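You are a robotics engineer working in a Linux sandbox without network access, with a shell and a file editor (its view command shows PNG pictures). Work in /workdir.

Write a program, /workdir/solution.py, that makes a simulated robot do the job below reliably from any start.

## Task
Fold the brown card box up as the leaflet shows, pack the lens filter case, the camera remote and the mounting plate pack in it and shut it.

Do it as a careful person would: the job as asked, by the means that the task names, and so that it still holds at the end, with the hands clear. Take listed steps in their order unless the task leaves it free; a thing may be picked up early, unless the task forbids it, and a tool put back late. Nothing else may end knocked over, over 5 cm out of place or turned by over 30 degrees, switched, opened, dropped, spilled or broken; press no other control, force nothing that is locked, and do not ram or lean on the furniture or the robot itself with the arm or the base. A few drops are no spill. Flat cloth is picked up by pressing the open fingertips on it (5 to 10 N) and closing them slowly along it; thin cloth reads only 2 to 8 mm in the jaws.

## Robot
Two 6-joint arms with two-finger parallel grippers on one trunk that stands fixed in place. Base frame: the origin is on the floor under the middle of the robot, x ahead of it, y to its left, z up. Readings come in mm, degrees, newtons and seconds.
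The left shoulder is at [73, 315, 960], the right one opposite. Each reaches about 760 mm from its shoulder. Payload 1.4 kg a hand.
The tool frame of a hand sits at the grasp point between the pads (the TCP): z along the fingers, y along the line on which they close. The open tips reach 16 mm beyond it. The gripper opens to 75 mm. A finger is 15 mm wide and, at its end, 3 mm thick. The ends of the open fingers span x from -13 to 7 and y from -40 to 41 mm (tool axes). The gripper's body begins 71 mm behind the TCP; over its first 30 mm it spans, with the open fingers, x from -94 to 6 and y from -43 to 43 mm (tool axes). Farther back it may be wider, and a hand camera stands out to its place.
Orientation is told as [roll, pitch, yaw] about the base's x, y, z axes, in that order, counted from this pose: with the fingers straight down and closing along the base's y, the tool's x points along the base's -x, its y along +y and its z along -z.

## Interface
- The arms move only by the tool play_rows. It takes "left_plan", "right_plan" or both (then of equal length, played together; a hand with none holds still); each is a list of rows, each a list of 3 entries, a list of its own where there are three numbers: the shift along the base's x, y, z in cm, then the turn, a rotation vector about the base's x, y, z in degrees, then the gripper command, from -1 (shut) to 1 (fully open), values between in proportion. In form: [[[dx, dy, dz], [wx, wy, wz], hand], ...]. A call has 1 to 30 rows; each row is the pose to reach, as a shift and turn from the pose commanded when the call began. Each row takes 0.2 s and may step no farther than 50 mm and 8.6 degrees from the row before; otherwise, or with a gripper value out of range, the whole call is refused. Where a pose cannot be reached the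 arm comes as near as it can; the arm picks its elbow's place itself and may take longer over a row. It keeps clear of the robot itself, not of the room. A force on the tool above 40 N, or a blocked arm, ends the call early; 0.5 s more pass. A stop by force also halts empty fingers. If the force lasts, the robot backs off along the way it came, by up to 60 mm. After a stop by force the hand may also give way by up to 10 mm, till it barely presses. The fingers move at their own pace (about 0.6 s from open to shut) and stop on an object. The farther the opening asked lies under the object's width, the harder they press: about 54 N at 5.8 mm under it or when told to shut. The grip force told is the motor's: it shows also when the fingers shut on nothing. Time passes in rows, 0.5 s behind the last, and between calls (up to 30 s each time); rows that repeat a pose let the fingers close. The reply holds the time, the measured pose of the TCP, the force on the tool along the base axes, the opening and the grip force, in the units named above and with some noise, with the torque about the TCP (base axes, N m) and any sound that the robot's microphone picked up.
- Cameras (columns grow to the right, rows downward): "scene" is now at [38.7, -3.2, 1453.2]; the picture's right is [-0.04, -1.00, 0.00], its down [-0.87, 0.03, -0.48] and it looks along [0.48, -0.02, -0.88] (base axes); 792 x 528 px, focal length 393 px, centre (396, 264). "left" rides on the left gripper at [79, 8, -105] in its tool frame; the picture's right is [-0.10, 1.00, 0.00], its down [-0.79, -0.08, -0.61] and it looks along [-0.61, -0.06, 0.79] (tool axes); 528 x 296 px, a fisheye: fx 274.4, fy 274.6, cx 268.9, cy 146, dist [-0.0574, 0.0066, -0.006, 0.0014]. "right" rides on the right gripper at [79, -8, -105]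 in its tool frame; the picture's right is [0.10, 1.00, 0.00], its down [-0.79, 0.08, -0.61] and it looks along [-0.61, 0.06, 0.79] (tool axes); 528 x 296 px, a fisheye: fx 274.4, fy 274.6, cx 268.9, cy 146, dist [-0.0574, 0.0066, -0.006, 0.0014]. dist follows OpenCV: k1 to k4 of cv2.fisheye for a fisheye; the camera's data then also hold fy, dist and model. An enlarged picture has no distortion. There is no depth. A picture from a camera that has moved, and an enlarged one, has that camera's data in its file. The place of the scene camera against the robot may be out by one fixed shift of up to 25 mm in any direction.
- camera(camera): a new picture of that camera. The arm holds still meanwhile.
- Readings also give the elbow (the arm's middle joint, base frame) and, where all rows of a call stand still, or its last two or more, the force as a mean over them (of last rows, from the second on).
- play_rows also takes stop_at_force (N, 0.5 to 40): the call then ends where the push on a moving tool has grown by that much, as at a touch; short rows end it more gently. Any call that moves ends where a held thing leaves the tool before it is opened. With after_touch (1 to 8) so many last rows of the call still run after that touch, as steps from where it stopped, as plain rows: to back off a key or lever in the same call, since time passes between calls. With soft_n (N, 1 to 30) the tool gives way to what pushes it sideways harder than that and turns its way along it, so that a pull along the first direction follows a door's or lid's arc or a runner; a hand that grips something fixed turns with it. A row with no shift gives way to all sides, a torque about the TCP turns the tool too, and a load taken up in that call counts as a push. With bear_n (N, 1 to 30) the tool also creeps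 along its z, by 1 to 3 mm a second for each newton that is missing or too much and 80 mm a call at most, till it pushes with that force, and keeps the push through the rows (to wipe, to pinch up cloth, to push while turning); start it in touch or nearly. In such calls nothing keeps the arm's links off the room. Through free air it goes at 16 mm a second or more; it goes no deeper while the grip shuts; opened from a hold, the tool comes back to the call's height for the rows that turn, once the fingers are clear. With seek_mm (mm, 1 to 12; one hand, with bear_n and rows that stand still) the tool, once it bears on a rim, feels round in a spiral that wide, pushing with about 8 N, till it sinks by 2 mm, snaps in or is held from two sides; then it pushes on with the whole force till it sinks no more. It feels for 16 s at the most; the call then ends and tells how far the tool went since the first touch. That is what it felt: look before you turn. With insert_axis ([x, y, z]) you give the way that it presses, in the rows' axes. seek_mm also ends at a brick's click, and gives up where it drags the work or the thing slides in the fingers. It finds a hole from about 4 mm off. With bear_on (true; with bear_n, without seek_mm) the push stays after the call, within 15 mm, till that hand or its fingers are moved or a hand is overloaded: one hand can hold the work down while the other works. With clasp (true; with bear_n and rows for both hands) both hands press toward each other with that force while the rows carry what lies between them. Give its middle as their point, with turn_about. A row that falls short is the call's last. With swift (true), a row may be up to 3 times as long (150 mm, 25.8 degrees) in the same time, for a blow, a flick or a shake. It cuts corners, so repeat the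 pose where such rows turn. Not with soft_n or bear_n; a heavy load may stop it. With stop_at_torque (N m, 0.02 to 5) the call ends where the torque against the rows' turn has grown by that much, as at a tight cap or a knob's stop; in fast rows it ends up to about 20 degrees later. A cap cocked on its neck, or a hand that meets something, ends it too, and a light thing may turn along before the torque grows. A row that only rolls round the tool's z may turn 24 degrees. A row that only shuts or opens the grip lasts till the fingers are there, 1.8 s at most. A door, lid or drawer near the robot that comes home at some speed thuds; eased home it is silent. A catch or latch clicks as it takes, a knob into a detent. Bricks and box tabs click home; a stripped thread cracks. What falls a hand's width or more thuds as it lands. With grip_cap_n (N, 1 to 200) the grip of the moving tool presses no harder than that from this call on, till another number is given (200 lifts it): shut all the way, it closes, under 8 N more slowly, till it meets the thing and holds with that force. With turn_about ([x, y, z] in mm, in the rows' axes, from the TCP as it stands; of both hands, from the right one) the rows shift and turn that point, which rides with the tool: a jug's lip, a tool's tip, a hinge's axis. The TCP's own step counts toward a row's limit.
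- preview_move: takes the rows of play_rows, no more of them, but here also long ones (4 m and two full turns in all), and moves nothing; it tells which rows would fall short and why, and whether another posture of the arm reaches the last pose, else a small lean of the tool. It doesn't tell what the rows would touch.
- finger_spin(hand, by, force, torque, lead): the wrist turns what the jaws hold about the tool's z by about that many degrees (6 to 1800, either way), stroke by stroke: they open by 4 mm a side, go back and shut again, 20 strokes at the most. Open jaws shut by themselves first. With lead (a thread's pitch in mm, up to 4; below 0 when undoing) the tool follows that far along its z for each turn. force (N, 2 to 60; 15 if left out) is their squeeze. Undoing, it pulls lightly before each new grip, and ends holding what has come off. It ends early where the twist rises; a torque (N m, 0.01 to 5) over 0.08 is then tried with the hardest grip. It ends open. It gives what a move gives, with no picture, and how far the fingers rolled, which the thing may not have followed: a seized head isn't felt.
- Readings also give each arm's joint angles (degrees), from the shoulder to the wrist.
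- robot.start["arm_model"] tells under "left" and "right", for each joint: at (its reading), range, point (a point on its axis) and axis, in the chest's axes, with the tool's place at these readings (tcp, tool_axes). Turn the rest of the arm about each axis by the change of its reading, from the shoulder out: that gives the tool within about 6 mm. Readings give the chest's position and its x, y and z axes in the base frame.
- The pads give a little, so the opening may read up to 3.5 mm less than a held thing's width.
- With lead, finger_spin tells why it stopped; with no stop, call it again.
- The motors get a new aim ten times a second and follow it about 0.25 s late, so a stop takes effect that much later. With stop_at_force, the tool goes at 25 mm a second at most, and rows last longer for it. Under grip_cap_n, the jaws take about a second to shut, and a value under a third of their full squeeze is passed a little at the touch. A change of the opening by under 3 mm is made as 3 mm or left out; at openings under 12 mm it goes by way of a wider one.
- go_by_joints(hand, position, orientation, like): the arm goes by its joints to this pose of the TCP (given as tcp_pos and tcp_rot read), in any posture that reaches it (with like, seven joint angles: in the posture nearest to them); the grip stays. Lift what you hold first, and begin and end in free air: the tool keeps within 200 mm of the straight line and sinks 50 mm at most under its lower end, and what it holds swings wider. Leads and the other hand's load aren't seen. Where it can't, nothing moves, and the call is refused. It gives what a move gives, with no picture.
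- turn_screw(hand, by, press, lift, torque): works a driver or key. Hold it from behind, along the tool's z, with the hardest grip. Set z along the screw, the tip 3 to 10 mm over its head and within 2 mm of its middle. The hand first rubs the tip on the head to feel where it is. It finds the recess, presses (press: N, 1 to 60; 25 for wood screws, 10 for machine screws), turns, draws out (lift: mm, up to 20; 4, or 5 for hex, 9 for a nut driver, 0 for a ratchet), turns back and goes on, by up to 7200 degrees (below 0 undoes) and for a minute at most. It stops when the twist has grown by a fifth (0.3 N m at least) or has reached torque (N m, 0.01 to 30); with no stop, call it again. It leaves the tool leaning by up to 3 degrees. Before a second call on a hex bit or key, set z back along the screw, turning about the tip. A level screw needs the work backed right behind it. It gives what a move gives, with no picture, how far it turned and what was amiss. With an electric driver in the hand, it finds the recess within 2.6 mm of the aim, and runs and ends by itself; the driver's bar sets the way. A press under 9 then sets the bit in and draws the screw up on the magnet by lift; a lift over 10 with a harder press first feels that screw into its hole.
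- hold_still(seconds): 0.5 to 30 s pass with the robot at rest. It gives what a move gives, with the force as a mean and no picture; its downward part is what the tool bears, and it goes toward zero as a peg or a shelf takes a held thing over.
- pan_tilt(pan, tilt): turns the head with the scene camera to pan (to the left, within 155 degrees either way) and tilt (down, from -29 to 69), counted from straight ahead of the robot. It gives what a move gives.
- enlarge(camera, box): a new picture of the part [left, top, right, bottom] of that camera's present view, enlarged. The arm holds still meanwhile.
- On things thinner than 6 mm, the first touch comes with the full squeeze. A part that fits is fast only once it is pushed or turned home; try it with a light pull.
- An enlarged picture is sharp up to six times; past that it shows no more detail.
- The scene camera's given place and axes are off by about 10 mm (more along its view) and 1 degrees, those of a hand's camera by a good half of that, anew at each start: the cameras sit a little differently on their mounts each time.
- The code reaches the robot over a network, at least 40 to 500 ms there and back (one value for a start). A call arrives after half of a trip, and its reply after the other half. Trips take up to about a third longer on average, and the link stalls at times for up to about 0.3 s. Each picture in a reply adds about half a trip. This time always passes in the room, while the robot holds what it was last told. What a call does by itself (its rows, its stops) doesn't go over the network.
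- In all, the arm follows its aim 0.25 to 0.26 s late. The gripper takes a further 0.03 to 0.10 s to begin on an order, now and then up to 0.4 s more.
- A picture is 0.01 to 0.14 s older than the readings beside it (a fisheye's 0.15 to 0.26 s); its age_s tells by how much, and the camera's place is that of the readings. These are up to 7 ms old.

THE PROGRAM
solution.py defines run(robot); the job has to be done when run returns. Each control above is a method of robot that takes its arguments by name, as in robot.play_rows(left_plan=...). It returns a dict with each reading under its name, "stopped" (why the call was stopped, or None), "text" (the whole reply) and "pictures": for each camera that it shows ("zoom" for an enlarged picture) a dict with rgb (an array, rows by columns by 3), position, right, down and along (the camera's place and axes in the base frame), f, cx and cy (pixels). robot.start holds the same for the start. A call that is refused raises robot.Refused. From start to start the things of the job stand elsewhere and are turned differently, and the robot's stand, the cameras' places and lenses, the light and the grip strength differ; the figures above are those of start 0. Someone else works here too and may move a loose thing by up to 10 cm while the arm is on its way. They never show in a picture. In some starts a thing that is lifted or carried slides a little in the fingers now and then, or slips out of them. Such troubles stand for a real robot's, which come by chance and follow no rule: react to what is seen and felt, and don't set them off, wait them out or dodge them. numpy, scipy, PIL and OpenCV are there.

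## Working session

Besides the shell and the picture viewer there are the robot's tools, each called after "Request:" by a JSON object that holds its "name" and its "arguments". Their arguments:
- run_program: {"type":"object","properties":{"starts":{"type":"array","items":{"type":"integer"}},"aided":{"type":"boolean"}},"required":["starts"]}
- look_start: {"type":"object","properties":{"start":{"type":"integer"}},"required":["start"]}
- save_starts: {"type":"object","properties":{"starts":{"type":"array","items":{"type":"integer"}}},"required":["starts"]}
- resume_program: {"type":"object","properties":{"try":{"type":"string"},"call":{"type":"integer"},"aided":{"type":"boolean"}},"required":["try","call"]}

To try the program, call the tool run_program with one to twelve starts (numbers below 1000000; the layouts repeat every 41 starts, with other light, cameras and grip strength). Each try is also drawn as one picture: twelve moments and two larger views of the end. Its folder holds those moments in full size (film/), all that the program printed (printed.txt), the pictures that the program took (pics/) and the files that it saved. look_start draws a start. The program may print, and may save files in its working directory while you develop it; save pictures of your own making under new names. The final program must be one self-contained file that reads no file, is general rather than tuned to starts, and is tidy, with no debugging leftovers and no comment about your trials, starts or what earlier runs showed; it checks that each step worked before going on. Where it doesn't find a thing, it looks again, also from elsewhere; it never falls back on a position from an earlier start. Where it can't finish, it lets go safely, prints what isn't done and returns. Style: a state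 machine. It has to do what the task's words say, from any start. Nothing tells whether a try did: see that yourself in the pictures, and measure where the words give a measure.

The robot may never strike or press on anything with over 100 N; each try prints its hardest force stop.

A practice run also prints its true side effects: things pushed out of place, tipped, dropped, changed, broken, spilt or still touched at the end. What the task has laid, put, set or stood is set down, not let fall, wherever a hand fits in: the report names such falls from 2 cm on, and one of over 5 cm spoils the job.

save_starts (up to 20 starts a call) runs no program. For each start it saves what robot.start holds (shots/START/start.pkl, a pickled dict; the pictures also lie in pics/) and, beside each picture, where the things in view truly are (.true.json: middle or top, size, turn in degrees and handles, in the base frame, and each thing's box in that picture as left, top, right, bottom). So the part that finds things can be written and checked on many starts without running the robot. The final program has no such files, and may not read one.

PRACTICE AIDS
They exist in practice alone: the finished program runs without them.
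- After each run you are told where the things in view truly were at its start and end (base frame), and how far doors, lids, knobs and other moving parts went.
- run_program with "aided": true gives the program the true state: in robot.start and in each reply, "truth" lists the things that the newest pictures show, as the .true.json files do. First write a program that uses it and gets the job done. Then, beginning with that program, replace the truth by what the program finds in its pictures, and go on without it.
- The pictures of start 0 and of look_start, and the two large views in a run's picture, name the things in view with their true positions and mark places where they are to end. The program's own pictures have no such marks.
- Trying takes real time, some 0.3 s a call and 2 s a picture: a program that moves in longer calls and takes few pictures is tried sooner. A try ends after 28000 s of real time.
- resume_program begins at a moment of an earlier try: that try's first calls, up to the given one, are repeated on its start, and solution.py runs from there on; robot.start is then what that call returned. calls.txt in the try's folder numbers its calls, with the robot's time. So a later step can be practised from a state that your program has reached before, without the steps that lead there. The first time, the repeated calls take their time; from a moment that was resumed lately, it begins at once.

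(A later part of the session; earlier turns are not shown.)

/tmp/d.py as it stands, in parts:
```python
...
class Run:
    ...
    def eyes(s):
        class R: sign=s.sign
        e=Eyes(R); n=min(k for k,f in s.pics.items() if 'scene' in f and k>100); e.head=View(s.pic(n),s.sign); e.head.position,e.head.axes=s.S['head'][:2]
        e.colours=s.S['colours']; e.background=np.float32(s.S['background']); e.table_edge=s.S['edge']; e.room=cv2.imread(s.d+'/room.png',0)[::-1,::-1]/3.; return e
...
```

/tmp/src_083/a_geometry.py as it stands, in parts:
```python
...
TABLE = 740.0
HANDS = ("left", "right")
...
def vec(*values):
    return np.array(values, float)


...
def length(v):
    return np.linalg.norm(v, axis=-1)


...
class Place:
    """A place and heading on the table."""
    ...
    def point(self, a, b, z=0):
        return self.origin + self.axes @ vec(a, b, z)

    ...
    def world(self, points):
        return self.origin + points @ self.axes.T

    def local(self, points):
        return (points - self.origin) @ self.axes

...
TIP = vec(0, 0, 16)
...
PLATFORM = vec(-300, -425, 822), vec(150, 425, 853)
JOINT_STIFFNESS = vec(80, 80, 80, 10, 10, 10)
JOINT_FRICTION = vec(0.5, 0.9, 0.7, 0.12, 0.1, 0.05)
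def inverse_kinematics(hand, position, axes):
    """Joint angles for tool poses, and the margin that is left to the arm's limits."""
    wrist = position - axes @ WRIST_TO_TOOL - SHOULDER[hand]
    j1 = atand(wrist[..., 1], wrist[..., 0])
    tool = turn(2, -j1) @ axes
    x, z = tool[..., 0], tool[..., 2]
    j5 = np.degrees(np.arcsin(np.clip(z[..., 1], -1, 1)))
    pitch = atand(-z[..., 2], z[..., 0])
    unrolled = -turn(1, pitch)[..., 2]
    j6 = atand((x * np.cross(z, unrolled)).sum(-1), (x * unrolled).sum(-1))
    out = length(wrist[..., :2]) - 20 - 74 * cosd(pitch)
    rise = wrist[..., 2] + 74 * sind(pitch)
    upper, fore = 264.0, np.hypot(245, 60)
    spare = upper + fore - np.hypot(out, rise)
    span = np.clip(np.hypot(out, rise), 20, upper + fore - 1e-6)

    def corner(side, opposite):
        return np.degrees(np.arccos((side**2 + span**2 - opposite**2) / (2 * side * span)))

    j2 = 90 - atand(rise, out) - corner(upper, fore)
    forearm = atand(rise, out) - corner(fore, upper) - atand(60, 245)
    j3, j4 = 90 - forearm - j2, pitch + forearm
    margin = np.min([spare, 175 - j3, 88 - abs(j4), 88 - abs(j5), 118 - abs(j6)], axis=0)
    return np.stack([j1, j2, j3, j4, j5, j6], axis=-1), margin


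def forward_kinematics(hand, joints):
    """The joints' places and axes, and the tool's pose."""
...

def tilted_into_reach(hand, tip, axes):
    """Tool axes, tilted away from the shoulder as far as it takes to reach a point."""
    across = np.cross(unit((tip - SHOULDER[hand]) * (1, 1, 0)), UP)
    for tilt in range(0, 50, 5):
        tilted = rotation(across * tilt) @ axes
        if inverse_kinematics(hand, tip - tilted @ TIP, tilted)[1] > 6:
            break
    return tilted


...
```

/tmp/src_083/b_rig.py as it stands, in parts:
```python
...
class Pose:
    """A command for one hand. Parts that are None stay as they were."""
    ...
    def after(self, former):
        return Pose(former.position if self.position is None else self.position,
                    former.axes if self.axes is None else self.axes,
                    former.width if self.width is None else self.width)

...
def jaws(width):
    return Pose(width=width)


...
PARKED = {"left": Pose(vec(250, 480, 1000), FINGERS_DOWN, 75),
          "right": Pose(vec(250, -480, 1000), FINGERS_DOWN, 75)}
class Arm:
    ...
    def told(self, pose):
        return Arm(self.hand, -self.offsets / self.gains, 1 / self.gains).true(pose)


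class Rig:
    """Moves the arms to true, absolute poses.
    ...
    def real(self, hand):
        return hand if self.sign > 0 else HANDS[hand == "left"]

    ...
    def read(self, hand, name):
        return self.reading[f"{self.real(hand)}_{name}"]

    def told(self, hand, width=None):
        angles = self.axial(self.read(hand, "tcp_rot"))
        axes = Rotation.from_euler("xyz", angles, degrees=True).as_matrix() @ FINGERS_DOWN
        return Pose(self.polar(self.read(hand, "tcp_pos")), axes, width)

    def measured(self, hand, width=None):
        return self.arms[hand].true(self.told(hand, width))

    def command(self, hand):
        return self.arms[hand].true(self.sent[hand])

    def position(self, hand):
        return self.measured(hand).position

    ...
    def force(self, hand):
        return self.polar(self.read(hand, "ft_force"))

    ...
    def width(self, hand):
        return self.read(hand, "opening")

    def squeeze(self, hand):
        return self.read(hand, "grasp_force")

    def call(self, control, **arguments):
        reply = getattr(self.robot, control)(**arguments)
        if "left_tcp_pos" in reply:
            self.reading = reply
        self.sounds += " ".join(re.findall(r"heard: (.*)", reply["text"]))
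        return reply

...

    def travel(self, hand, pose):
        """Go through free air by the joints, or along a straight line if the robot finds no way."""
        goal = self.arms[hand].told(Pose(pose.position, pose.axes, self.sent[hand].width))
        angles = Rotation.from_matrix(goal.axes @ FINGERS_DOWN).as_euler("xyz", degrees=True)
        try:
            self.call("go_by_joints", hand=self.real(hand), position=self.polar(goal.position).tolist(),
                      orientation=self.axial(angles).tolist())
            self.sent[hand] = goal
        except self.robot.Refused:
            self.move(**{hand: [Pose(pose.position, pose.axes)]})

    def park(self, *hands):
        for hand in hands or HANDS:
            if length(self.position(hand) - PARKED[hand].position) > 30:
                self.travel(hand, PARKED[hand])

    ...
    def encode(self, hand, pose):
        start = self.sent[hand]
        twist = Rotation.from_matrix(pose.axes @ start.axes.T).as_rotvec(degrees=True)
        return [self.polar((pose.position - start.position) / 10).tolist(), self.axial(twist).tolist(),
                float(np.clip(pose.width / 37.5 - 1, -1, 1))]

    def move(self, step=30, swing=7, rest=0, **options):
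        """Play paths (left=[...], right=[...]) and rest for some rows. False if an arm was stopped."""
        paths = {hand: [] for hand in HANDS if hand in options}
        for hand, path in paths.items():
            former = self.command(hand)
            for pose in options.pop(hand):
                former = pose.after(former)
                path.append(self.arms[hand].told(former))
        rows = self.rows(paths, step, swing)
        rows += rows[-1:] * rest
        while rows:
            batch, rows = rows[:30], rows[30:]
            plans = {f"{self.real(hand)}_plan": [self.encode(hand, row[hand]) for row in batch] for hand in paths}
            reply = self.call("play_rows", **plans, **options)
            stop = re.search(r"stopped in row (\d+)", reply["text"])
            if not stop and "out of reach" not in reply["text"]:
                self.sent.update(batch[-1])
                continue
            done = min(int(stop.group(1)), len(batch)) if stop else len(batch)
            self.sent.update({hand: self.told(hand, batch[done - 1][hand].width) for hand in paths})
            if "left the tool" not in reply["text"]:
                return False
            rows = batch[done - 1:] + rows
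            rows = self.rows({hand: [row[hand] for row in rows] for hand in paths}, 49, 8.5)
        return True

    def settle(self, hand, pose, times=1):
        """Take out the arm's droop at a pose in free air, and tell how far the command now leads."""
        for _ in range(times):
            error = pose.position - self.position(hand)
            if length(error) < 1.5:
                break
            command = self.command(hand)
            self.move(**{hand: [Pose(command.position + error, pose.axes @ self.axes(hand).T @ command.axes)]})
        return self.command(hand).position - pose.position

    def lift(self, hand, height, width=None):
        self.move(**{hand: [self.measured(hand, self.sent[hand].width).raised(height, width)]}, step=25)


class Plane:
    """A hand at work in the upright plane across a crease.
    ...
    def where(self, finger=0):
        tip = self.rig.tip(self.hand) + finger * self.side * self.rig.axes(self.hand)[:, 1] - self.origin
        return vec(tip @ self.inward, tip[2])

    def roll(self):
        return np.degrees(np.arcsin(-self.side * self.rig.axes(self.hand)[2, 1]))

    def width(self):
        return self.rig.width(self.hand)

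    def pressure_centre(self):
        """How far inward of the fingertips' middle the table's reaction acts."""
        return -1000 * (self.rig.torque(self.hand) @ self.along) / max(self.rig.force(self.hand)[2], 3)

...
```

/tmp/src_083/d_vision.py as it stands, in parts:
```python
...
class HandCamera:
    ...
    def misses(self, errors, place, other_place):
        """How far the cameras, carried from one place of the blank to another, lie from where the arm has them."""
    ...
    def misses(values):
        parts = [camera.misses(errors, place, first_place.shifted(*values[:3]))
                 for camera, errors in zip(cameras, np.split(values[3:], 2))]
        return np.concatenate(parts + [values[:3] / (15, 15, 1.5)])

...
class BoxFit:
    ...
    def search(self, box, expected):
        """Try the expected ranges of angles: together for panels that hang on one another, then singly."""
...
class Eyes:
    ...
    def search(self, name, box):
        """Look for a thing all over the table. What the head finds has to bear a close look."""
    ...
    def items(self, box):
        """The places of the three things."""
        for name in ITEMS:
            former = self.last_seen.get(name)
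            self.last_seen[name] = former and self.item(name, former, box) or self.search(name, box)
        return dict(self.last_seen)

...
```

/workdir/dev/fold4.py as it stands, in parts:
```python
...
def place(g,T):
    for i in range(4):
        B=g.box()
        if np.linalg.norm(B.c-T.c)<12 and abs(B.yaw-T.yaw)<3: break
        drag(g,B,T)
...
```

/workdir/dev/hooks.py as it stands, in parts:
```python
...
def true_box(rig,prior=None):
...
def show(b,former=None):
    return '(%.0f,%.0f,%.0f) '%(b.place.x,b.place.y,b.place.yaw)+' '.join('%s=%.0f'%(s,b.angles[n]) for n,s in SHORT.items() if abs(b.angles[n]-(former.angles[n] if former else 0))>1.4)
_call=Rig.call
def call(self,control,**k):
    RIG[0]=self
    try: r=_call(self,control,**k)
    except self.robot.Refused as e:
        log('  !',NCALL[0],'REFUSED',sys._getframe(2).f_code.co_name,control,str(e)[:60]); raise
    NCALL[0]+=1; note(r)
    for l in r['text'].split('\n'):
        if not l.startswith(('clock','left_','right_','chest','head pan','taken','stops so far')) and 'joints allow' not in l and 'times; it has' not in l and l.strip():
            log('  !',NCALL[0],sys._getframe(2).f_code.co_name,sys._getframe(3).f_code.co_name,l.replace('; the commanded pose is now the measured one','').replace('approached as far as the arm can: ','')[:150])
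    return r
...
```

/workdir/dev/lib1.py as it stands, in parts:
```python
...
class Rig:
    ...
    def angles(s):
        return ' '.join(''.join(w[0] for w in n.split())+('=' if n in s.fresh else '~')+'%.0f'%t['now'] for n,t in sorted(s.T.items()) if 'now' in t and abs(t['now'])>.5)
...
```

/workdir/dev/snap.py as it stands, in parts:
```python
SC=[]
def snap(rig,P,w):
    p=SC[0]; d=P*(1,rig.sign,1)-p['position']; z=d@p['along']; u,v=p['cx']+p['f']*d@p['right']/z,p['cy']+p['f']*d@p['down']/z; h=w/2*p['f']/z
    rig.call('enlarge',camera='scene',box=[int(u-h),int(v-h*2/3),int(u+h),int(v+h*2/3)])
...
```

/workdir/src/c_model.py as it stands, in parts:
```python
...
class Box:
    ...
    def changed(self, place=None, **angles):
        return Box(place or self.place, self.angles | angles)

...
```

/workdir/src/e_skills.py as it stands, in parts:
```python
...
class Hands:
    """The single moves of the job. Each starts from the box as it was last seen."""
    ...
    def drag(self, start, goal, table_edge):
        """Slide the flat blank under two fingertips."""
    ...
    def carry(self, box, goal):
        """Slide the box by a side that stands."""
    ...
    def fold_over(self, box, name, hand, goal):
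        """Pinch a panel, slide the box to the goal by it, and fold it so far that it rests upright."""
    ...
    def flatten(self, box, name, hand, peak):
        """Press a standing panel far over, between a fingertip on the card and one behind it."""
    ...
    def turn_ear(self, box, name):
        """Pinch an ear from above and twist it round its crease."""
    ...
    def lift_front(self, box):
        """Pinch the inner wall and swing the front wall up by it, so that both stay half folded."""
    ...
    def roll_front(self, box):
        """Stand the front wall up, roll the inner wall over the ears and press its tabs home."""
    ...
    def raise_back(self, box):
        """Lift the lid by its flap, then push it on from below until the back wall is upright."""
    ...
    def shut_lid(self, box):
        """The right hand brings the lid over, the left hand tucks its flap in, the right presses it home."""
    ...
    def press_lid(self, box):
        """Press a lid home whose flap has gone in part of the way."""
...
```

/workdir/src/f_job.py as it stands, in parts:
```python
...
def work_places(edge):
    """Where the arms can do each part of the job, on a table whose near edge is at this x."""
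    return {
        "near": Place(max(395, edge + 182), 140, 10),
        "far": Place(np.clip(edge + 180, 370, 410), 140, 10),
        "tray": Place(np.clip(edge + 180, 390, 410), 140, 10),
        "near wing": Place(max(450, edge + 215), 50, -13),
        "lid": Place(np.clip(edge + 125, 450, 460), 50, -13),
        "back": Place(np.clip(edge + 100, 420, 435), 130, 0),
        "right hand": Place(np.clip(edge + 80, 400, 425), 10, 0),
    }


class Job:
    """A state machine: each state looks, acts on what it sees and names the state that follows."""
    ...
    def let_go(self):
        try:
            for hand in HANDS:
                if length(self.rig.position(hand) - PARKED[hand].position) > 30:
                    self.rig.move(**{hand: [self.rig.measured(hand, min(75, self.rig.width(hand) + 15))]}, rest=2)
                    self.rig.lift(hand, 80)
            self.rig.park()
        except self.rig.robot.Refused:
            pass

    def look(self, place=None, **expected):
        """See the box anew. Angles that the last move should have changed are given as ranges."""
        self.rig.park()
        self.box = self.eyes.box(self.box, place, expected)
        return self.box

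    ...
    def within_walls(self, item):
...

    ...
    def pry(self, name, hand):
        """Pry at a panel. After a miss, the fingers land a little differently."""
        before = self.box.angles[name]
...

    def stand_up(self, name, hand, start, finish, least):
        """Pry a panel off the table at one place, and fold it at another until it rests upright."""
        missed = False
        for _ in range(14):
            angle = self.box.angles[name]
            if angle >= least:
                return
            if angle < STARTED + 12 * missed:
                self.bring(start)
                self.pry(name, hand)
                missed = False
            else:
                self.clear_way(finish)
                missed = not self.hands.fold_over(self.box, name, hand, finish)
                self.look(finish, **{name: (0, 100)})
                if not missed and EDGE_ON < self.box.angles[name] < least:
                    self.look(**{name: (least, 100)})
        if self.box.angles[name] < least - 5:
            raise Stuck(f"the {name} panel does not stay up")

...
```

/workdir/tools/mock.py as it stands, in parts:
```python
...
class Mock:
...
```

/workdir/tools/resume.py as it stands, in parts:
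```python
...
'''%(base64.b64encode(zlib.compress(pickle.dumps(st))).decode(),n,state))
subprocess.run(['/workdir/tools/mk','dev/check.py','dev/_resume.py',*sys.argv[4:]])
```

```bash
cd /workdir; python3 - <<'E'
p='src/a_geometry.py'; s=open(p).read()
s=s.replace('''JOINT_STIFFNESS =''','''WRIST_LIMITS = vec(88, 88, 118)
JOINT_STIFFNESS =''')
s=s.replace('''    margin = np.min([spare, 175 - j3, 88 - abs(j4), 88 - abs(j5), 118 - abs(j6)], axis=0)
    return np.stack([j1, j2, j3, j4, j5, j6], axis=-1), margin
''','''    joints = np.stack([j1, j2, j3, j4, j5, j6], axis=-1)
    return joints, np.min([spare, 175 - j3, (WRIST_LIMITS - abs(joints[..., 3:])).min(-1)], axis=0)
''')
s=s.replace('''def tilted_into_reach(''','''def within_limits(hand, position, axes):
    """A tool pose, turned about the fingertips until the wrist can take it."""
    tip = position + axes @ TIP
    for _ in range(6):
        joints = inverse_kinematics(hand, tip - axes @ TIP, axes)[0]
        excess = joints[3:] - np.clip(joints[3:], -WRIST_LIMITS, WRIST_LIMITS)
        if abs(excess).max() < 1:
            break
        axes = forward_kinematics(hand, joints - np.r_[0, 0, 0, 0.6 * excess])[3]
    return tip - axes @ TIP, axes


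def tilted_into_reach(''')
open(p,'w').write(s)
p='src/b_rig.py'; s=open(p).read()
old=s[s.index('    def travel(self'):s.index('        goal = self.arms[hand].told(Pose(pose.position')]
s=s.replace(old,'''    def get_clear(self, hand):
        """Let go and rise, if an interrupted move has left a hand in the work."""
        if self.width(hand) > 1 and self.squeeze(hand) > 5:
            self.move(**{hand: [self.measured(hand, min(75, self.width(hand) + 25))]}, rest=2)
        if self.tip(hand)[2] < TABLE + 55:
            self.lift(hand, TABLE + 85 - self.tip(hand)[2])

    def travel(self, hand, pose):
        """Go through free air by the joints, or along a straight line if the robot finds no way."""
        self.get_clear(hand)
''')
old=s[s.index('    def move(self'):s.index('    def settle(')]
s=s.replace(old,'''    def feasible(self, rows):
        """The same rows without what the wrists cannot do."""
        paths = {hand: [Pose(*within_limits(hand, row[hand].position, row[hand].axes), row[hand].width) for row in rows]
                 for hand in rows[0]}
        return self.rows(paths, 49, 8.5)

    def move(self, step=30, swing=7, rest=0, **options):
        """Play paths (left=[...], right=[...]) and rest for some rows. False if an arm was stopped."""
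        paths = {hand: [] for hand in HANDS if hand in options}
        for hand, path in paths.items():
            former = self.command(hand)
            for pose in options.pop(hand):
                former = pose.after(former)
                path.append(self.arms[hand].told(former))
        rows = self.feasible(self.rows(paths, step, swing))
        rows += rows[-1:] * rest
        while rows:
            batch, rows = rows[:30], rows[30:]
            plans = {f"{self.real(hand)}_plan": [self.encode(hand, row[hand]) for row in batch] for hand in paths}
            text = self.call("play_rows", **plans, **options)["text"]
            stop = re.search(r"(stopped in|as far as the arm can:) row (\\d+)", text)
            done = min(int(stop.group(2)), len(batch)) if stop else len(batch)
            if not stop:
                self.sent.update(batch[-1])
            elif stop.group(1) == "stopped in":
                self.sent.update({hand: self.told(hand, batch[done - 1][hand].width) for hand in paths})
            else:
                reached = ([self.sent] + batch)[done - 1]
                self.sent.update({hand: jaws(batch[done - 1][hand].width).after(reached[hand]) for hand in paths})
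            if "left the tool" in text:
                rows = self.feasible(batch[done - 1:] + rows)
            elif stop:
                return False
        return True

''')
open(p,'w').write(s)
p='src/f_job.py'; s=open(p).read()
s=s.replace('''            for hand in HANDS:
                if length(self.rig.position(hand) - PARKED[hand].position) > 30:
                    self.rig.move(**{hand: [self.rig.measured(hand, min(75, self.rig.width(hand) + 15))]}, rest=2)
                    self.rig.lift(hand, 80)
            self.rig.park()
''','''            self.rig.park()
''')
s=s.replace('''                self.look(finish, **{name: (0, 100)})
''','''                opposite = [side for side in SIDES if name in SIDES and self.box.angles[side] > 60]
                self.look(finish, **dict.fromkeys(opposite, (55, 95)) | {name: (0, 100)})
''')
open(p,'w').write(s)
E
cat > dev/x1.py <<'E'
def experiment(job):
    rig=job.rig; B=job.box
    SC.append(rig.call('camera',camera='scene')['pictures']['scene'])
    go=Plane.go
    def g(self,*poses,**k):
        r=go(self,*poses,**k)
        snap(rig,B.place.point(120,-55,10),200); w=self.width(); T=true_box(rig,B)
        log(NCALL[0],sys._getframe(1).f_lineno,'out',self.where(-w/2),'in',self.where(w/2),'w',w,'roll',self.roll(),'lvl',self.level,'pc',self.pressure_centre(),'sq',rig.squeeze('left'),'F',vec(rig.force('left')@self.inward,rig.force('left')[2]),show(T))
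        return r
    Plane.go=g
    job.hands.pry(B,'far','left',267,0)
E
tools/resume.py 094_start9 222 sides dev/snap.py dev/x1.py
```

```text
(no output)
```

Request:
{"name": "resume_program", "arguments": {"try": "094_start9", "call": 222, "aided": true}}

```text
start 9: the program ran to its end; ended at 346 s after 27 calls; force stops 1, the hardest at 40 N; side effects: none; picture: runs/098_start9/film.png
truly, at the start (base frame, mm): brown card box middle [420.0, 140.0, 741.0], turned 172.0 degrees; lens filter case middle [357.0, 429.0, 748.0], turned 1.0 degrees; brown card box inside top [420.0, 139.0, 743.0], turned 172.0 degrees; camera remote middle [556.0, 402.0, 748.0], turned 23.0 degrees; mounting plate pack middle [458.0, -294.0, 748.0], turned 159.0 degrees; brown card box right lid wing middle [277.0, -83.0, 741.0], turned to 0.0 degrees (shut 90.0, open 0.0); brown card box right front ear middle [317.0, 274.0, 741.0], turned to -0.0 degrees (shut 90.0, open 0.0); brown card box right back ear middle [284.0, 41.0, 741.0], turned to 0.0 degrees (shut 90.0, open 0.0); brown card box lid middle [387.0, -95.0, 741.0], turned to 0.0 degrees (shut 90.0, open 0.0); brown card box back wall middle [403.0, 20.0, 741.0], turned to -0.0 degrees (shut 90.0, open 0.0); brown card box inner wall middle [447.0, 325.0, 741.0], turned to -0.0 degrees (shut 90.0, open 0.0); brown card box wall top middle [442.0, 293.0, 741.0], turned to -0.0 degrees (shut 90.0, open 0.0); brown card box front wall middle [437.0, 260.0, 741.0], turned to -0.0 degrees (shut 90.0, open 0.0); brown card box lid flap middle [371.0, -205.0, 741.0], turned to 0.0 degrees (shut 90.0, open 0.0); brown card box right side middle [300.0, 157.0, 741.0], turned to -0.0 degrees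 (shut 90.0, open 0.0); brown card box left lid wing middle [495.0, -114.0, 741.0], turned to 0.0 degrees (shut 90.0, open 0.0)
truly, at the end (base frame, mm): brown card box middle [472.0, 146.0, 742.0], turned -170.0 degrees; lens filter case middle [357.0, 429.0, 748.0], turned 1.0 degrees; brown card box inside top [472.0, 144.0, 743.0], turned -170.0 degrees; camera remote middle [558.0, 403.0, 748.0], turned 25.0 degrees; mounting plate pack middle [400.0, -387.0, 748.0], turned 74.0 degrees; brown card box left front ear middle [571.0, 283.0, 742.0], turned to 0.1 degrees (shut 90.0, open 0.0); brown card box front wall middle [451.0, 265.0, 742.0], turned to 0.1 degrees (shut 90.0, open 0.0); brown card box left side middle [591.0, 167.0, 742.0], turned to 0.0 degrees (shut 90.0, open 0.0); brown card box wall top middle [445.0, 298.0, 742.0], turned to 0.2 degrees (shut 90.0, open 0.0); brown card box inner wall middle [440.0, 330.0, 742.0], turned to 0.1 degrees (shut 90.0, open 0.0); brown card box right front ear middle [333.0, 241.0, 746.0], turned to 0.3 degrees (shut 90.0, open 0.0); brown card box right side middle [353.0, 125.0, 746.0], turned to 7.9 degrees (shut 90.0, open 0.0); brown card box left back ear middle [612.0, 51.0, 742.0], turned to 0.1 degrees (shut 90.0, open 0.0); brown card box back wall middle [493.0, 26.0, 742.0], turned to -0.0 degrees (shut 90.0, open 0.0); brown card box right back ear middle [374.0, 9.0, 746.0], turned to 0.0 degrees (shut 90.0, open 0.0); folding leaflet middle [769.0, 75.0, 873.0], turned -93.0 degrees
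truly, parts that move: brown card box right lid wing turns from 90 (shut) to 0 (open) degrees: 0 at the start, 0 to 0.5 on the way, 0.5 at the end; brown card box right front ear turns from 90 (shut) to 0 (open) degrees: -0 at the start, -0 to 0.3 on the way, 0.3 at the end; brown card box right back ear turns from 90 (shut) to 0 (open) degrees: 0 at the start, 0 to 0 on the way, 0 at the end; brown card box lid turns from 90 (shut) to 0 (open) degrees: 0 at the start, 0 to 0 on the way, -0 at the end; brown card box back wall turns from 90 (shut) to 0 (open) degrees: -0 at the start, -0 to -0 on the way, -0 at the end; brown card box inner wall turns from 90 (shut) to 0 (open) degrees: -0 at the start, -0 to 0.1 on the way, 0.1 at the end; brown card box wall top turns from 90 (shut) to 0 (open) degrees: -0 at the start, -0 to 0.2 on the way, 0.2 at the end; brown card box front wall turns from 90 (shut) to 0 (open) degrees: -0 at the start, -0 to 0.1 on the way, 0.1 at the end
```

```bash
cd /workdir; sed -n '200,226p' runs/094_start9/calls.txt | tr '\n' ';'; echo; cat runs/098_start9/log.txt | cut -c1-220; cat runs/098_start9/calls.txt | head -5
```

```text
200 277.0 s play_rows;201 278.9 s play_rows;202 280.2 s play_rows;203 283.1 s play_rows;204 285.1 s go_by_joints;205 285.5 s enlarge;206 286.4 s enlarge;207 287.3 s enlarge;208 288.0 s enlarge;209 290.5 s go_by_joints;210 292.2 s play_rows;211 293.6 s play_rows;212 295.1 s play_rows;213 298.9 s play_rows;214 301.0 s play_rows;215 304.6 s play_rows;216 311.0 s hold_still;217 314.9 s play_rows;218 317.0 s go_by_joints;219 317.4 s enlarge;220 318.4 s enlarge;221 319.2 s enlarge;222 319.9 s enlarge;223 322.1 s go_by_joints;224 323.6 s play_rows;225 324.8 s play_rows;226 325.9 s play_rows;
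229 526 out [-69.8  18.9] in [ 5.  22.4] w 74.9 roll -2.7 lvl 0.0 pc 1.5 sq 0.0 F [-0.1  0.7] (473,146,10) n=8 nw=2
233 1355 out [-65.8  -0.8] in [9.  3.2] w 74.9 roll -3.1 lvl 0.0 pc -38.5 sq 0.1 F [-0.8 12.6] (473,146,10) n=8 nw=2
235 1359 out [-65.6  -1.3] in [9.2 2.5] w 74.9 roll -2.9 lvl 0.0 pc -37.8 sq 0.1 F [ 1.9 17.1] (473,146,10) n=8 nw=2
237 1359 out [-65.5  -1.1] in [9.4 0.4] w 74.9 roll -1.2 lvl 0.0 pc -39.6 sq 0.0 F [ 0.3 17. ] (473,146,10) n=8 nw=2
239 1359 out [-64.8   0. ] in [10.1 -0.2] w 74.9 roll 0.2 lvl 0.0 pc 34.6 sq 0.1 F [-3.7 17.1] (473,146,10) n=8 nw=2
241 1359 out [-65.2  -1.4] in [ 9.7 -0.1] w 74.9 roll -1.0 lvl 0.0 pc -34.6 sq 0.1 F [ 2.9 15.9] (473,146,10) n=8 nw=2
243 1359 out [-65.1  -1.3] in [ 9.8 -0.5] w 74.9 roll -0.6 lvl 0.0 pc -19.0 sq 0.0 F [-0.8 15.9] (473,146,10) n=8 nw=2
245 1365 out [-59.7  -1.4] in [ 4.5 -0.6] w 64.2 roll -0.7 lvl 0.0 pc -16.2 sq 3.5 F [ 1.5 15.7] (473,146,10) n=8 nw=2
247 1375 out [-43.9   1. ] in [ 3.9 -0.7] w 47.9 roll 2.0 lvl -0.4 pc 22.7 sq 0.0 F [-3.4 21.3] (473,146,10) n=8 nw=2
249 1379 out [-67.6  65.1] in [ 7.3 66. ] w 74.9 roll -0.7 lvl -0.4 pc -8.3 sq 0.2 F [4.6 0. ] (472,146,10) n=8 nw=2
226 pry far left 267 0 [-55 -1 0 c26]
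end 249 clock 345.7 (472,146,10) n=8 case [-64.1 298.7] z0 t0 remote [129.3 238.2] z0 t0 pack [-163.5 -512.4] z0 t0
1 1.3 s go_by_joints
2 3.4 s go_by_joints
3 4.9 s pan_tilt
4 5.3 s camera
5 6.7 s enlarge
```

```bash
cd /workdir; python3 - <<'E'
p='src/f_job.py'; s=open(p).read()
s=s.replace('''        self.rig.park()
        self.box = self.eyes.box(self.box, place, expected)
        return self.box
''','''        self.rig.park()
        box = self.eyes.box(self.box, place, expected)
        for name, item in self.eyes.last_seen.items():
            if self.within_walls(item):
                spot = box.place.world(self.box.place.local(item.origin))
                self.eyes.last_seen[name] = Place(*spot[:2], item.yaw + box.place.yaw - self.box.place.yaw)
        self.box = box
        return box
''')
open(p,'w').write(s)
E
grep -n "last_seen" src/*.py
cat >> dev/check.py <<'E'
TR=open('trace.txt','w'); SNAP=[None]; SCN=[]
def zoom_at(rig,P,w):
    if not SCN: SCN.append(_call(rig,'camera',camera='scene')['pictures']['scene']); NCALL[0]+=1
    p=SCN[0]; d=P*(1,rig.sign,1)-p['position']; z=d@p['along']; u,v=p['cx']+p['f']*d@p['right']/z,p['cy']+p['f']*d@p['down']/z; h=w/2*p['f']/z
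    try: rig.call('enlarge',camera='scene',box=[int(u-h),int(v-h*2/3),int(u+h),int(v+h*2/3)])
    except Exception: pass
_go=Plane.go
def traced_go(self,*poses,**k):
    r=_go(self,*poses,**k); w=self.width(); f=sys._getframe(1); F=self.rig.force(self.hand)
    print(NCALL[0],f.f_code.co_name,f.f_lineno,self.hand[0],'out',self.where(-w/2),'in',self.where(w/2),'w %.1f roll %.1f pc %.0f sq %.0f'%(w,self.roll(),self.pressure_centre(),self.rig.squeeze(self.hand)),'F',vec(F@self.inward,F@self.along,F[2]),'' if r else 'STOP',file=TR,flush=True)
    if SNAP[0] and f.f_code.co_name in SNAP[0]: zoom_at(self.rig,self.point(-25,10),200)
    return r
Plane.go=traced_go
_pry=Job.pry
def pry_watched(self,name,hand):
    SNAP[0]=('pry',) if 1<=self.misses[name]<=2 else None
    _pry(self,name,hand); SNAP[0]=None
Job.pry=pry_watched
E
sed -i "s/sys._getframe(2).f_code.co_name,sys._getframe(3).f_code.co_name,l.replace/*[n for n in(sys._getframe(i).f_code.co_name for i in(2,3,4)) if n not in('go','traced_go','g')][:2],l.replace/" dev/hooks.py; tools/mk dev/check.py; cat tools/mock.py | head -40
```

```text
src/d_vision.py:428:        self.head, self.cameras, self.last_seen = None, {}, {}
src/d_vision.py:560:            former = self.last_seen.get(name)
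src/d_vision.py:561:            self.last_seen[name] = former and self.item(name, former, box) or self.search(name, box)
src/d_vision.py:562:        return dict(self.last_seen)
src/f_job.py:72:        for name, item in self.eyes.last_seen.items():
src/f_job.py:75:                self.eyes.last_seen[name] = Place(*spot[:2], item.yaw + box.place.yaw - self.box.place.yaw)
src/f_job.py:162:            self.eyes.last_seen[name] = Place(*target.origin[:2], atand(target.inward[1], target.inward[0]))
"""dry run of all skills on an ideal robot: finds Python errors and poses out of reach"""
import sys,os; sys.path.insert(0,'/workdir'); os.chdir('/tmp')
import solution as S; from solution import *
class Mock:
    class Refused(Exception): pass
    def __init__(s):
        s.p={h:PARKED[h].position.copy() for h in HANDS}; s.R={h:FINGERS_DOWN for h in HANDS}; s.w={h:75 for h in HANDS}; s.stop=3; s.t=0; s.worst=99; s.start=s.reply()
    def reply(s):
        r={'text':'heard: click','stopped':None}
        for h in HANDS: r.update({h+'_tcp_pos':s.p[h],h+'_tcp_rot':Rotation.from_matrix(s.R[h]@FINGERS_DOWN).as_euler('xyz',degrees=True),h+'_opening':max(s.w[h],s.stop),h+'_grasp_force':20*(s.w[h]<s.stop),h+'_ft_force':[0,0,10],h+'_ft_torque':[0,0,0]})
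        return r
    def chk(s,h,p,R): s.worst=min(s.worst,inverse_kinematics(h,p,R)[1])
    def play_rows(s,**k):
        for h in HANDS:
            if h+'_plan' in k:
                a=np.zeros(3); A=np.eye(3)
                for d,w,g in k[h+'_plan']:
                    W=Rotation.from_rotvec(w,degrees=True).as_matrix(); assert length(np.array(d)-a)<=5 and angle_between(W,A)<=8.6; a=np.array(d); A=W; s.chk(h,s.p[h]+a*10,W@s.R[h])
                s.p[h]=s.p[h]+a*10; s.R[h]=A@s.R[h]; s.w[h]=(g+1)*37.5; n=len(k[h+'_plan'])
        s.t+=n*.2+.6; return s.reply()
    def go_by_joints(s,hand,position,orientation):
        s.p[hand]=np.array(position); s.R[hand]=Rotation.from_euler('xyz',orientation,degrees=True).as_matrix()@FINGERS_DOWN; s.chk(hand,s.p[hand],s.R[hand]); s.t+=1.7; return s.reply()
    def hold_still(s,seconds): s.t+=seconds; return s.reply()
S.log=lambda *a:None
```

```bash
cd /workdir; python3 tools/mock.py 2>&1 | tail -20
```

```text
(no output)
```

```bash
cd /workdir; sed -n '22,60p' tools/mock.py; ls -t /tmp/*.py | head; cat /tmp/log.txt | tail -20
```

```text
        s.p[hand]=np.array(position); s.R[hand]=Rotation.from_euler('xyz',orientation,degrees=True).as_matrix()@FINGERS_DOWN; s.chk(hand,s.p[hand],s.R[hand]); s.t+=1.7; return s.reply()
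    def hold_still(s,seconds): s.t+=seconds; return s.reply()
S.log=lambda *a:None
/tmp/t1.py
/tmp/m1.py
/tmp/s1.py
/tmp/i6.py
/tmp/i7.py
/tmp/i5.py
/tmp/i4.py
/tmp/i3.py
/tmp/i2.py
/tmp/i1.py
```

```bash
cd /workdir; cat > tools/dry.py <<'E'
import sys; sys.path.insert(0,'/workdir/tools')
from mock import *
import time
m=Mock(); rig=Rig(m); H=Hands(rig); P=work_places(210)
def t(name,f):
    m.worst=99; t0=time.time(); T=m.t; r=f(); rig.park(); print(name,r,'margin %.1f'%m.worst,'robot %.0f s cpu %.1f'%(m.t-T,time.time()-t0))
B=Box(P['tray']); up=B.changed(near=82,far=82); ears=up.changed(**dict.fromkeys(EARS,88))
t('drag',lambda:H.drag(Place(450,100,-10),P['near'],210))
t('pry',lambda:H.pry(B,'near','left',210,0))
t('fold',lambda:H.fold_over(B.changed(near=18),'near','left',P['tray']))
t('fold',lambda:H.fold_over(B.changed(far=18),'far','left',P['tray']))
for e in EARS: t(e,lambda:H.turn_ear(up,e))
t('lift',lambda:H.lift_front(ears.changed(inner=16)))
t('roll',lambda:H.roll_front(ears.changed(front=44,inner=44)))
t('carry',lambda:H.carry(ears,P['lid']))
L=ears.changed(P['lid'])
t('flatten',lambda:H.flatten(L.changed(**{'near wing':80}),'near wing','right',158))
K=ears.changed(P['back'],flap=80)
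t('raise',lambda:H.raise_back(K)); t('shut',lambda:H.shut_lid(K.changed(back=33,lid=12))); t('press',lambda:H.press_lid(K))
E
python3 tools/dry.py
```

```text
drag None margin 7.8 robot 18 s cpu 0.1
pry None margin 7.8 robot 11 s cpu 0.0
fold True margin 7.8 robot 22 s cpu 0.1
fold True margin 7.8 robot 22 s cpu 0.1
near front ear None margin 7.8 robot 21 s cpu 0.1
far front ear None margin 7.8 robot 21 s cpu 0.1
far back ear None margin 7.8 robot 21 s cpu 0.1
near back ear None margin 7.8 robot 21 s cpu 0.1
lift True margin 7.8 robot 30 s cpu 0.1
roll True margin 7.8 robot 36 s cpu 0.1
carry None margin 7.8 robot 9 s cpu 0.1
flatten None margin 7.8 robot 18 s cpu 0.1
raise None margin 7.8 robot 41 s cpu 0.1
shut None margin 7.8 robot 44 s cpu 0.1
press None margin 7.8 robot 13 s cpu 0.0
```

Request:
{"name": "run_program", "arguments": {"starts": [7,9,21,23,24,27,29,30,31,33,34,35], "aided": true}}

```text
start 7: the program ran to its end; ended at 1201 s after 765 calls; force stops 0; side effects: none; picture: runs/099_start7/film.png
truly, at the start (base frame, mm): brown card box middle [405.0, 128.0, 741.0], turned 156.0 degrees; lens filter case middle [425.0, 418.0, 748.0], turned -16.0 degrees; brown card box inside top [405.0, 126.0, 743.0], turned 156.0 degrees; camera remote middle [299.0, 397.0, 748.0], turned -170.0 degrees; mounting plate pack middle [583.0, -344.0, 748.0], turned -149.0 degrees; brown card box right lid wing middle [205.0, -46.0, 741.0], turned to 0.0 degrees (shut 90.0, open 0.0); brown card box lid middle [307.0, -88.0, 741.0], turned to 0.0 degrees (shut 90.0, open 0.0); brown card box right back ear middle [247.0, 71.0, 741.0], turned to 0.0 degrees (shut 90.0, open 0.0); brown card box back wall middle [355.0, 17.0, 741.0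], turned to -0.0 degrees (shut 90.0, open 0.0); brown card box lid flap middle [261.0, -190.0, 741.0], turned to 0.0 degrees (shut 90.0, open 0.0); brown card box left lid wing middle [406.0, -137.0, 741.0], turned to 0.0 degrees (shut 90.0, open 0.0); brown card box right front ear middle [344.0, 285.0, 741.0], turned to -0.0 degrees (shut 90.0, open 0.0); brown card box left back ear middle [467.0, -30.0, 741.0], turned to 0.0 degrees (shut 90.0, open 0.0); brown card box right side middle [295.0, 178.0, 741.0], turned to 0.0 degrees (shut 90.0, open 0.0); brown card box front wall middle [456.0, 238.0, 741.0], turned to -0.0 degrees (shut 90.0, open 0.0); brown card box wall top middle [469.0, 268.0, 741.0], turned to -0.0 degrees (shut 90.0, open 0.0)
truly, at the end (base frame, mm): brown card box middle [435.0, 113.0, 741.0], turned 176.0 degrees; lens filter case middle [479.0, 89.0, 751.0], turned -2.0 degrees; brown card box inside top [434.0, 111.0, 743.0], turned 176.0 degrees; camera remote middle [409.0, 147.0, 751.0], turned -96.0 degrees; brown card box right front ear middle [379.0, 206.0, 771.0], turned to 89.6 degrees (shut 90.0, open 0.0); brown card box wall top middle [441.0, 201.0, 801.0], turned to 84.0 degrees (shut 90.0, open 0.0); brown card box front wall middle [442.0, 204.0, 771.0], turned to 89.6 degrees (shut 90.0, open 0.0); brown card box inner wall middle [441.0, 197.0, 772.0], turned to 95.3 degrees (shut 90.0, open 0.0); brown card box lid flap middle [441.0, 193.0, 777.0], turned to 88.2 degrees (shut 90.0, open 0.0); brown card box right side middle [343.0, 120.0, 771.0], turned to 89.5 degrees (shut 90.0, open 0.0); brown card box right lid wing middle [350.0, 116.0, 778.0], turned to 96.2 degrees (shut 90.0, open 0.0); brown card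 box lid middle [434.0, 106.0, 801.0], turned to 91.6 degrees (shut 90.0, open 0.0)
truly, parts that move: brown card box right lid wing turns from 90 (shut) to 0 (open) degrees: 0 at the start, 0 to 161.8 on the way, 96.2 at the end; brown card box lid turns from 90 (shut) to 0 (open) degrees: 0 at the start, -1.2 to 91.9 on the way, 91.6 at the end; brown card box right back ear turns from 90 (shut) to 0 (open) degrees: 0 at the start, -12 to 147.6 on the way, 89.5 at the end; brown card box back wall turns from 90 (shut) to 0 (open) degrees: -0 at the start, -0.8 to 90.4 on the way, 87.8 at the end; brown card box lid flap turns from 90 (shut) to 0 (open) degrees: 0 at the start, 0 to 136.2 on the way, 88.2 at the end; brown card box left lid wing turns from 90 (shut) to 0 (open) degrees: 0 at the start, 0 to 152.9 on the way, 90.6 at the end; brown card box right front ear turns from 90 (shut) to 0 (open) degrees: -0 at the start, -11.8 to 151 on the way, 89.6 at the end; brown card box left back ear turns from 90 (shut) to 0 (open) degrees: 0 at the start, -18.5 to 149 on the way, 89.5 at the end
The box is folded, packed and shut.

start 9: the program ran to its end; ended at 1206 s after 711 calls; force stops 0; side effects: none; picture: runs/099_start9/film.png
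truly, at the start (base frame, mm): brown card box middle [420.0, 140.0, 741.0], turned 172.0 degrees; lens filter case middle [357.0, 429.0, 748.0], turned 1.0 degrees; brown card box inside top [420.0, 139.0, 743.0], turned 172.0 degrees; camera remote middle [556.0, 402.0, 748.0], turned 23.0 degrees; mounting plate pack middle [458.0, -294.0, 748.0], turned 159.0 degrees; brown card box right lid wing middle [277.0, -83.0, 741.0], turned to 0.0 degrees (shut 90.0, open 0.0); brown card box right front ear middle [317.0, 274.0, 741.0], turned to -0.0 degrees (shut 90.0, open 0.0); brown card box right back ear middle [284.0, 41.0, 741.0], turned to 0.0 degrees (shut 90.0, open 0.0); brown card box lid middle [387.0, -95.0, 741.0], turned to 0.0 degrees (shut 90.0, open 0.0); brown card box back wall middle [403.0, 20.0, 741.0], turned to -0.0 degrees (shut 90.0, open 0.0); brown card box inner wall middle [447.0, 325.0, 741.0], turned to -0.0 degrees (shut 90.0, open 0.0); brown card box wall top middle [442.0, 293.0, 741.0], turned to -0.0 degrees (shut 90.0, open 0.0); brown card box front wall middle [437.0, 260.0, 741.0], turned to -0.0 degrees (shut 90.0, open 0.0); brown card box lid flap middle [371.0, -205.0, 741.0], turned to 0.0 degrees (shut 90.0, open 0.0); brown card box right side middle [300.0, 157.0, 741.0], turned to -0.0 degrees (shut 90.0, open 0.0); brown card box left lid wing middle [495.0, -114.0, 741.0], turned to 0.0 degrees (shut 90.0, open 0.0)
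truly, at the end (base frame, mm): brown card box middle [424.0, 154.0, 741.0], turned -178.0 degrees; lens filter case middle [467.0, 137.0, 751.0], turned 3.0 degrees; camera remote middle [396.0, 186.0, 751.0], turned 91.0 degrees; brown card box wall top middle [421.0, 242.0, 801.0], turned to 85.0 degrees (shut 90.0, open 0.0); brown card box front wall middle [421.0, 246.0, 771.0], turned to 89.5 degrees (shut 90.0, open 0.0); brown card box inner wall middle [421.0, 238.0, 772.0], turned to 94.3 degrees (shut 90.0, open 0.0); brown card box lid flap middle [421.0, 234.0, 776.0], turned to 87.8 degrees (shut 90.0, open 0.0); brown card box right side middle [332.0, 151.0, 771.0], turned to 89.5 degrees (shut 90.0, open 0.0); brown card box right lid wing middle [338.0, 147.0, 777.0], turned to 92.0 degrees (shut 90.0, open 0.0); brown card box lid middle [424.0, 147.0, 801.0], turned to 92.1 degrees (shut 90.0, open 0.0)
truly, parts that move: brown card box right lid wing turns from 90 (shut) to 0 (open) degrees: 0 at the start, 0 to 155.8 on the way, 92 at the end; brown card box right front ear turns from 90 (shut) to 0 (open) degrees: -0 at the start, -5.1 to 150.2 on the way, 89.6 at the end; brown card box right back ear turns from 90 (shut) to 0 (open) degrees: 0 at the start, -5.3 to 146.8 on the way, 89.5 at the end; brown card box lid turns from 90 (shut) to 0 (open) degrees: 0 at the start, -1.1 to 92.5 on the way, 92.1 at the end; brown card box back wall turns from 90 (shut) to 0 (open) degrees: -0 at the start, -0.6 to 90.4 on the way, 87.9 at the end; brown card box inner wall turns from 90 (shut) to 0 (open) degrees: -0 at the start, -0.2 to 119.8 on the way, 94.3 at the end; brown card box wall top turns from 90 (shut) to 0 (open) degrees: -0 at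 the start, -0 to 88.5 on the way, 85 at the end; brown card box front wall turns from 90 (shut) to 0 (open) degrees: -0 at the start, -0.2 to 90.7 on the way, 89.5 at the end
The box is folded, packed and shut.

start 21: the program ran to its end; ended at 889 s after 583 calls; force stops 0; side effects: none; picture: runs/099_start21/film.png
truly, at the start (base frame, mm): brown card box middle [463.0, 163.0, 741.0], turned 172.0 degrees; lens filter case middle [521.0, 452.0, 748.0], turned 44.0 degrees; brown card box inside top [463.0, 161.0, 743.0], turned 172.0 degrees; camera remote middle [387.0, 540.0, 748.0], turned -56.0 degrees; mounting plate pack middle [563.0, -345.0, 748.0], turned 167.0 degrees; brown card box right lid wing middle [319.0, -60.0, 741.0], turned to 0.0 degrees (shut 90.0, open 0.0); brown card box right back ear middle [326.0, 64.0, 741.0], turned to 0.0 degrees (shut 90.0, open 0.0); brown card box lid middle [429.0, -72.0, 741.0], turned to 0.0 degrees (shut 90.0, open 0.0); brown card box back wall middle [446.0, 43.0, 741.0], turned to -0.0 degrees (shut 90.0, open 0.0); brown card box right front ear middle [360.0, 296.0, 741.0], turned to -0.0 degrees (shut 90.0, open 0.0); brown card box right side middle [343.0, 180.0, 741.0], turned to -0.0 degrees (shut 90.0, open 0.0); brown card box lid flap middle [413.0, -182.0, 741.0], turned to 0.0 degrees (shut 90.0, open 0.0); brown card box front wall middle [481.0, 283.0, 741.0], turned to -0.0 degrees (shut 90.0, open 0.0); brown card box wall top middle [485.0, 315.0, 741.0], turned to -0.0 degrees (shut 90.0, open 0.0); brown card box inner wall middle [490.0, 347.0, 741.0], turned to -0.0 degrees (shut 90.0, open 0.0); brown card box left lid wing middle [537.0, -92.0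, 741.0], turned to 0.0 degrees (shut 90.0, open 0.0)
truly, at the end (base frame, mm): brown card box middle [431.0, 128.0, 741.0], turned 177.0 degrees; lens filter case middle [521.0, 452.0, 748.0], turned 44.0 degrees; brown card box inside top [431.0, 127.0, 743.0], turned 177.0 degrees; camera remote middle [387.0, 540.0, 748.0], turned -56.0 degrees; mounting plate pack middle [382.0, -410.0, 748.0], turned -109.0 degrees; brown card box right front ear middle [374.0, 221.0, 771.0], turned to 89.6 degrees (shut 90.0, open 0.0); brown card box wall top middle [436.0, 217.0, 801.0], turned to 87.1 degrees (shut 90.0, open 0.0); brown card box lid flap middle [413.0, -171.0, 843.0], turned to 80.7 degrees (shut 90.0, open 0.0); brown card box front wall middle [436.0, 220.0, 771.0], turned to 89.5 degrees (shut 90.0, open 0.0); brown card box inner wall middle [436.0, 213.0, 772.0], turned to 92.2 degrees (shut 90.0, open 0.0); brown card box right side middle [339.0, 134.0, 771.0], turned to 89.0 degrees (shut 90.0, open 0.0)
truly, parts that move: brown card box right lid wing turns from 90 (shut) to 0 (open) degrees: 0 at the start, 0 to 155.8 on the way, 92 at the end; brown card box right back ear turns from 90 (shut) to 0 (open) degrees: 0 at the start, -4.4 to 146.3 on the way, 82.4 at the end; brown card box lid turns from 90 (shut) to 0 (open) degrees: 0 at the start, -0.2 to 38.8 on the way, 21.7 at the end; brown card box back wall turns from 90 (shut) to 0 (open) degrees: -0 at the start, -1 to 5.6 on the way, 3.5 at the end; brown card box right front ear turns from 90 (shut) to 0 (open) degrees: -0 at the start, -4.2 to 150.1 on the way, 89.6 at the end; brown card box right side turns from 90 (shut) to 0 (open) degrees: -0 at the start, -0 to 137.6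 on the way, 89 at the end; brown card box lid flap turns from 90 (shut) to 0 (open) degrees: 0 at the start, 0 to 137.5 on the way, 80.7 at the end; brown card box front wall turns from 90 (shut) to 0 (open) degrees: -0 at the start, -0.2 to 90.7 on the way, 89.5 at the end
Stopped: the back wall does not rise. Not done: raise the back wall; pack the things; shut the box.

start 23: the program ran to its end; ended at 1331 s after 743 calls; force stops 0; side effects: none; picture: runs/099_start23/film.png
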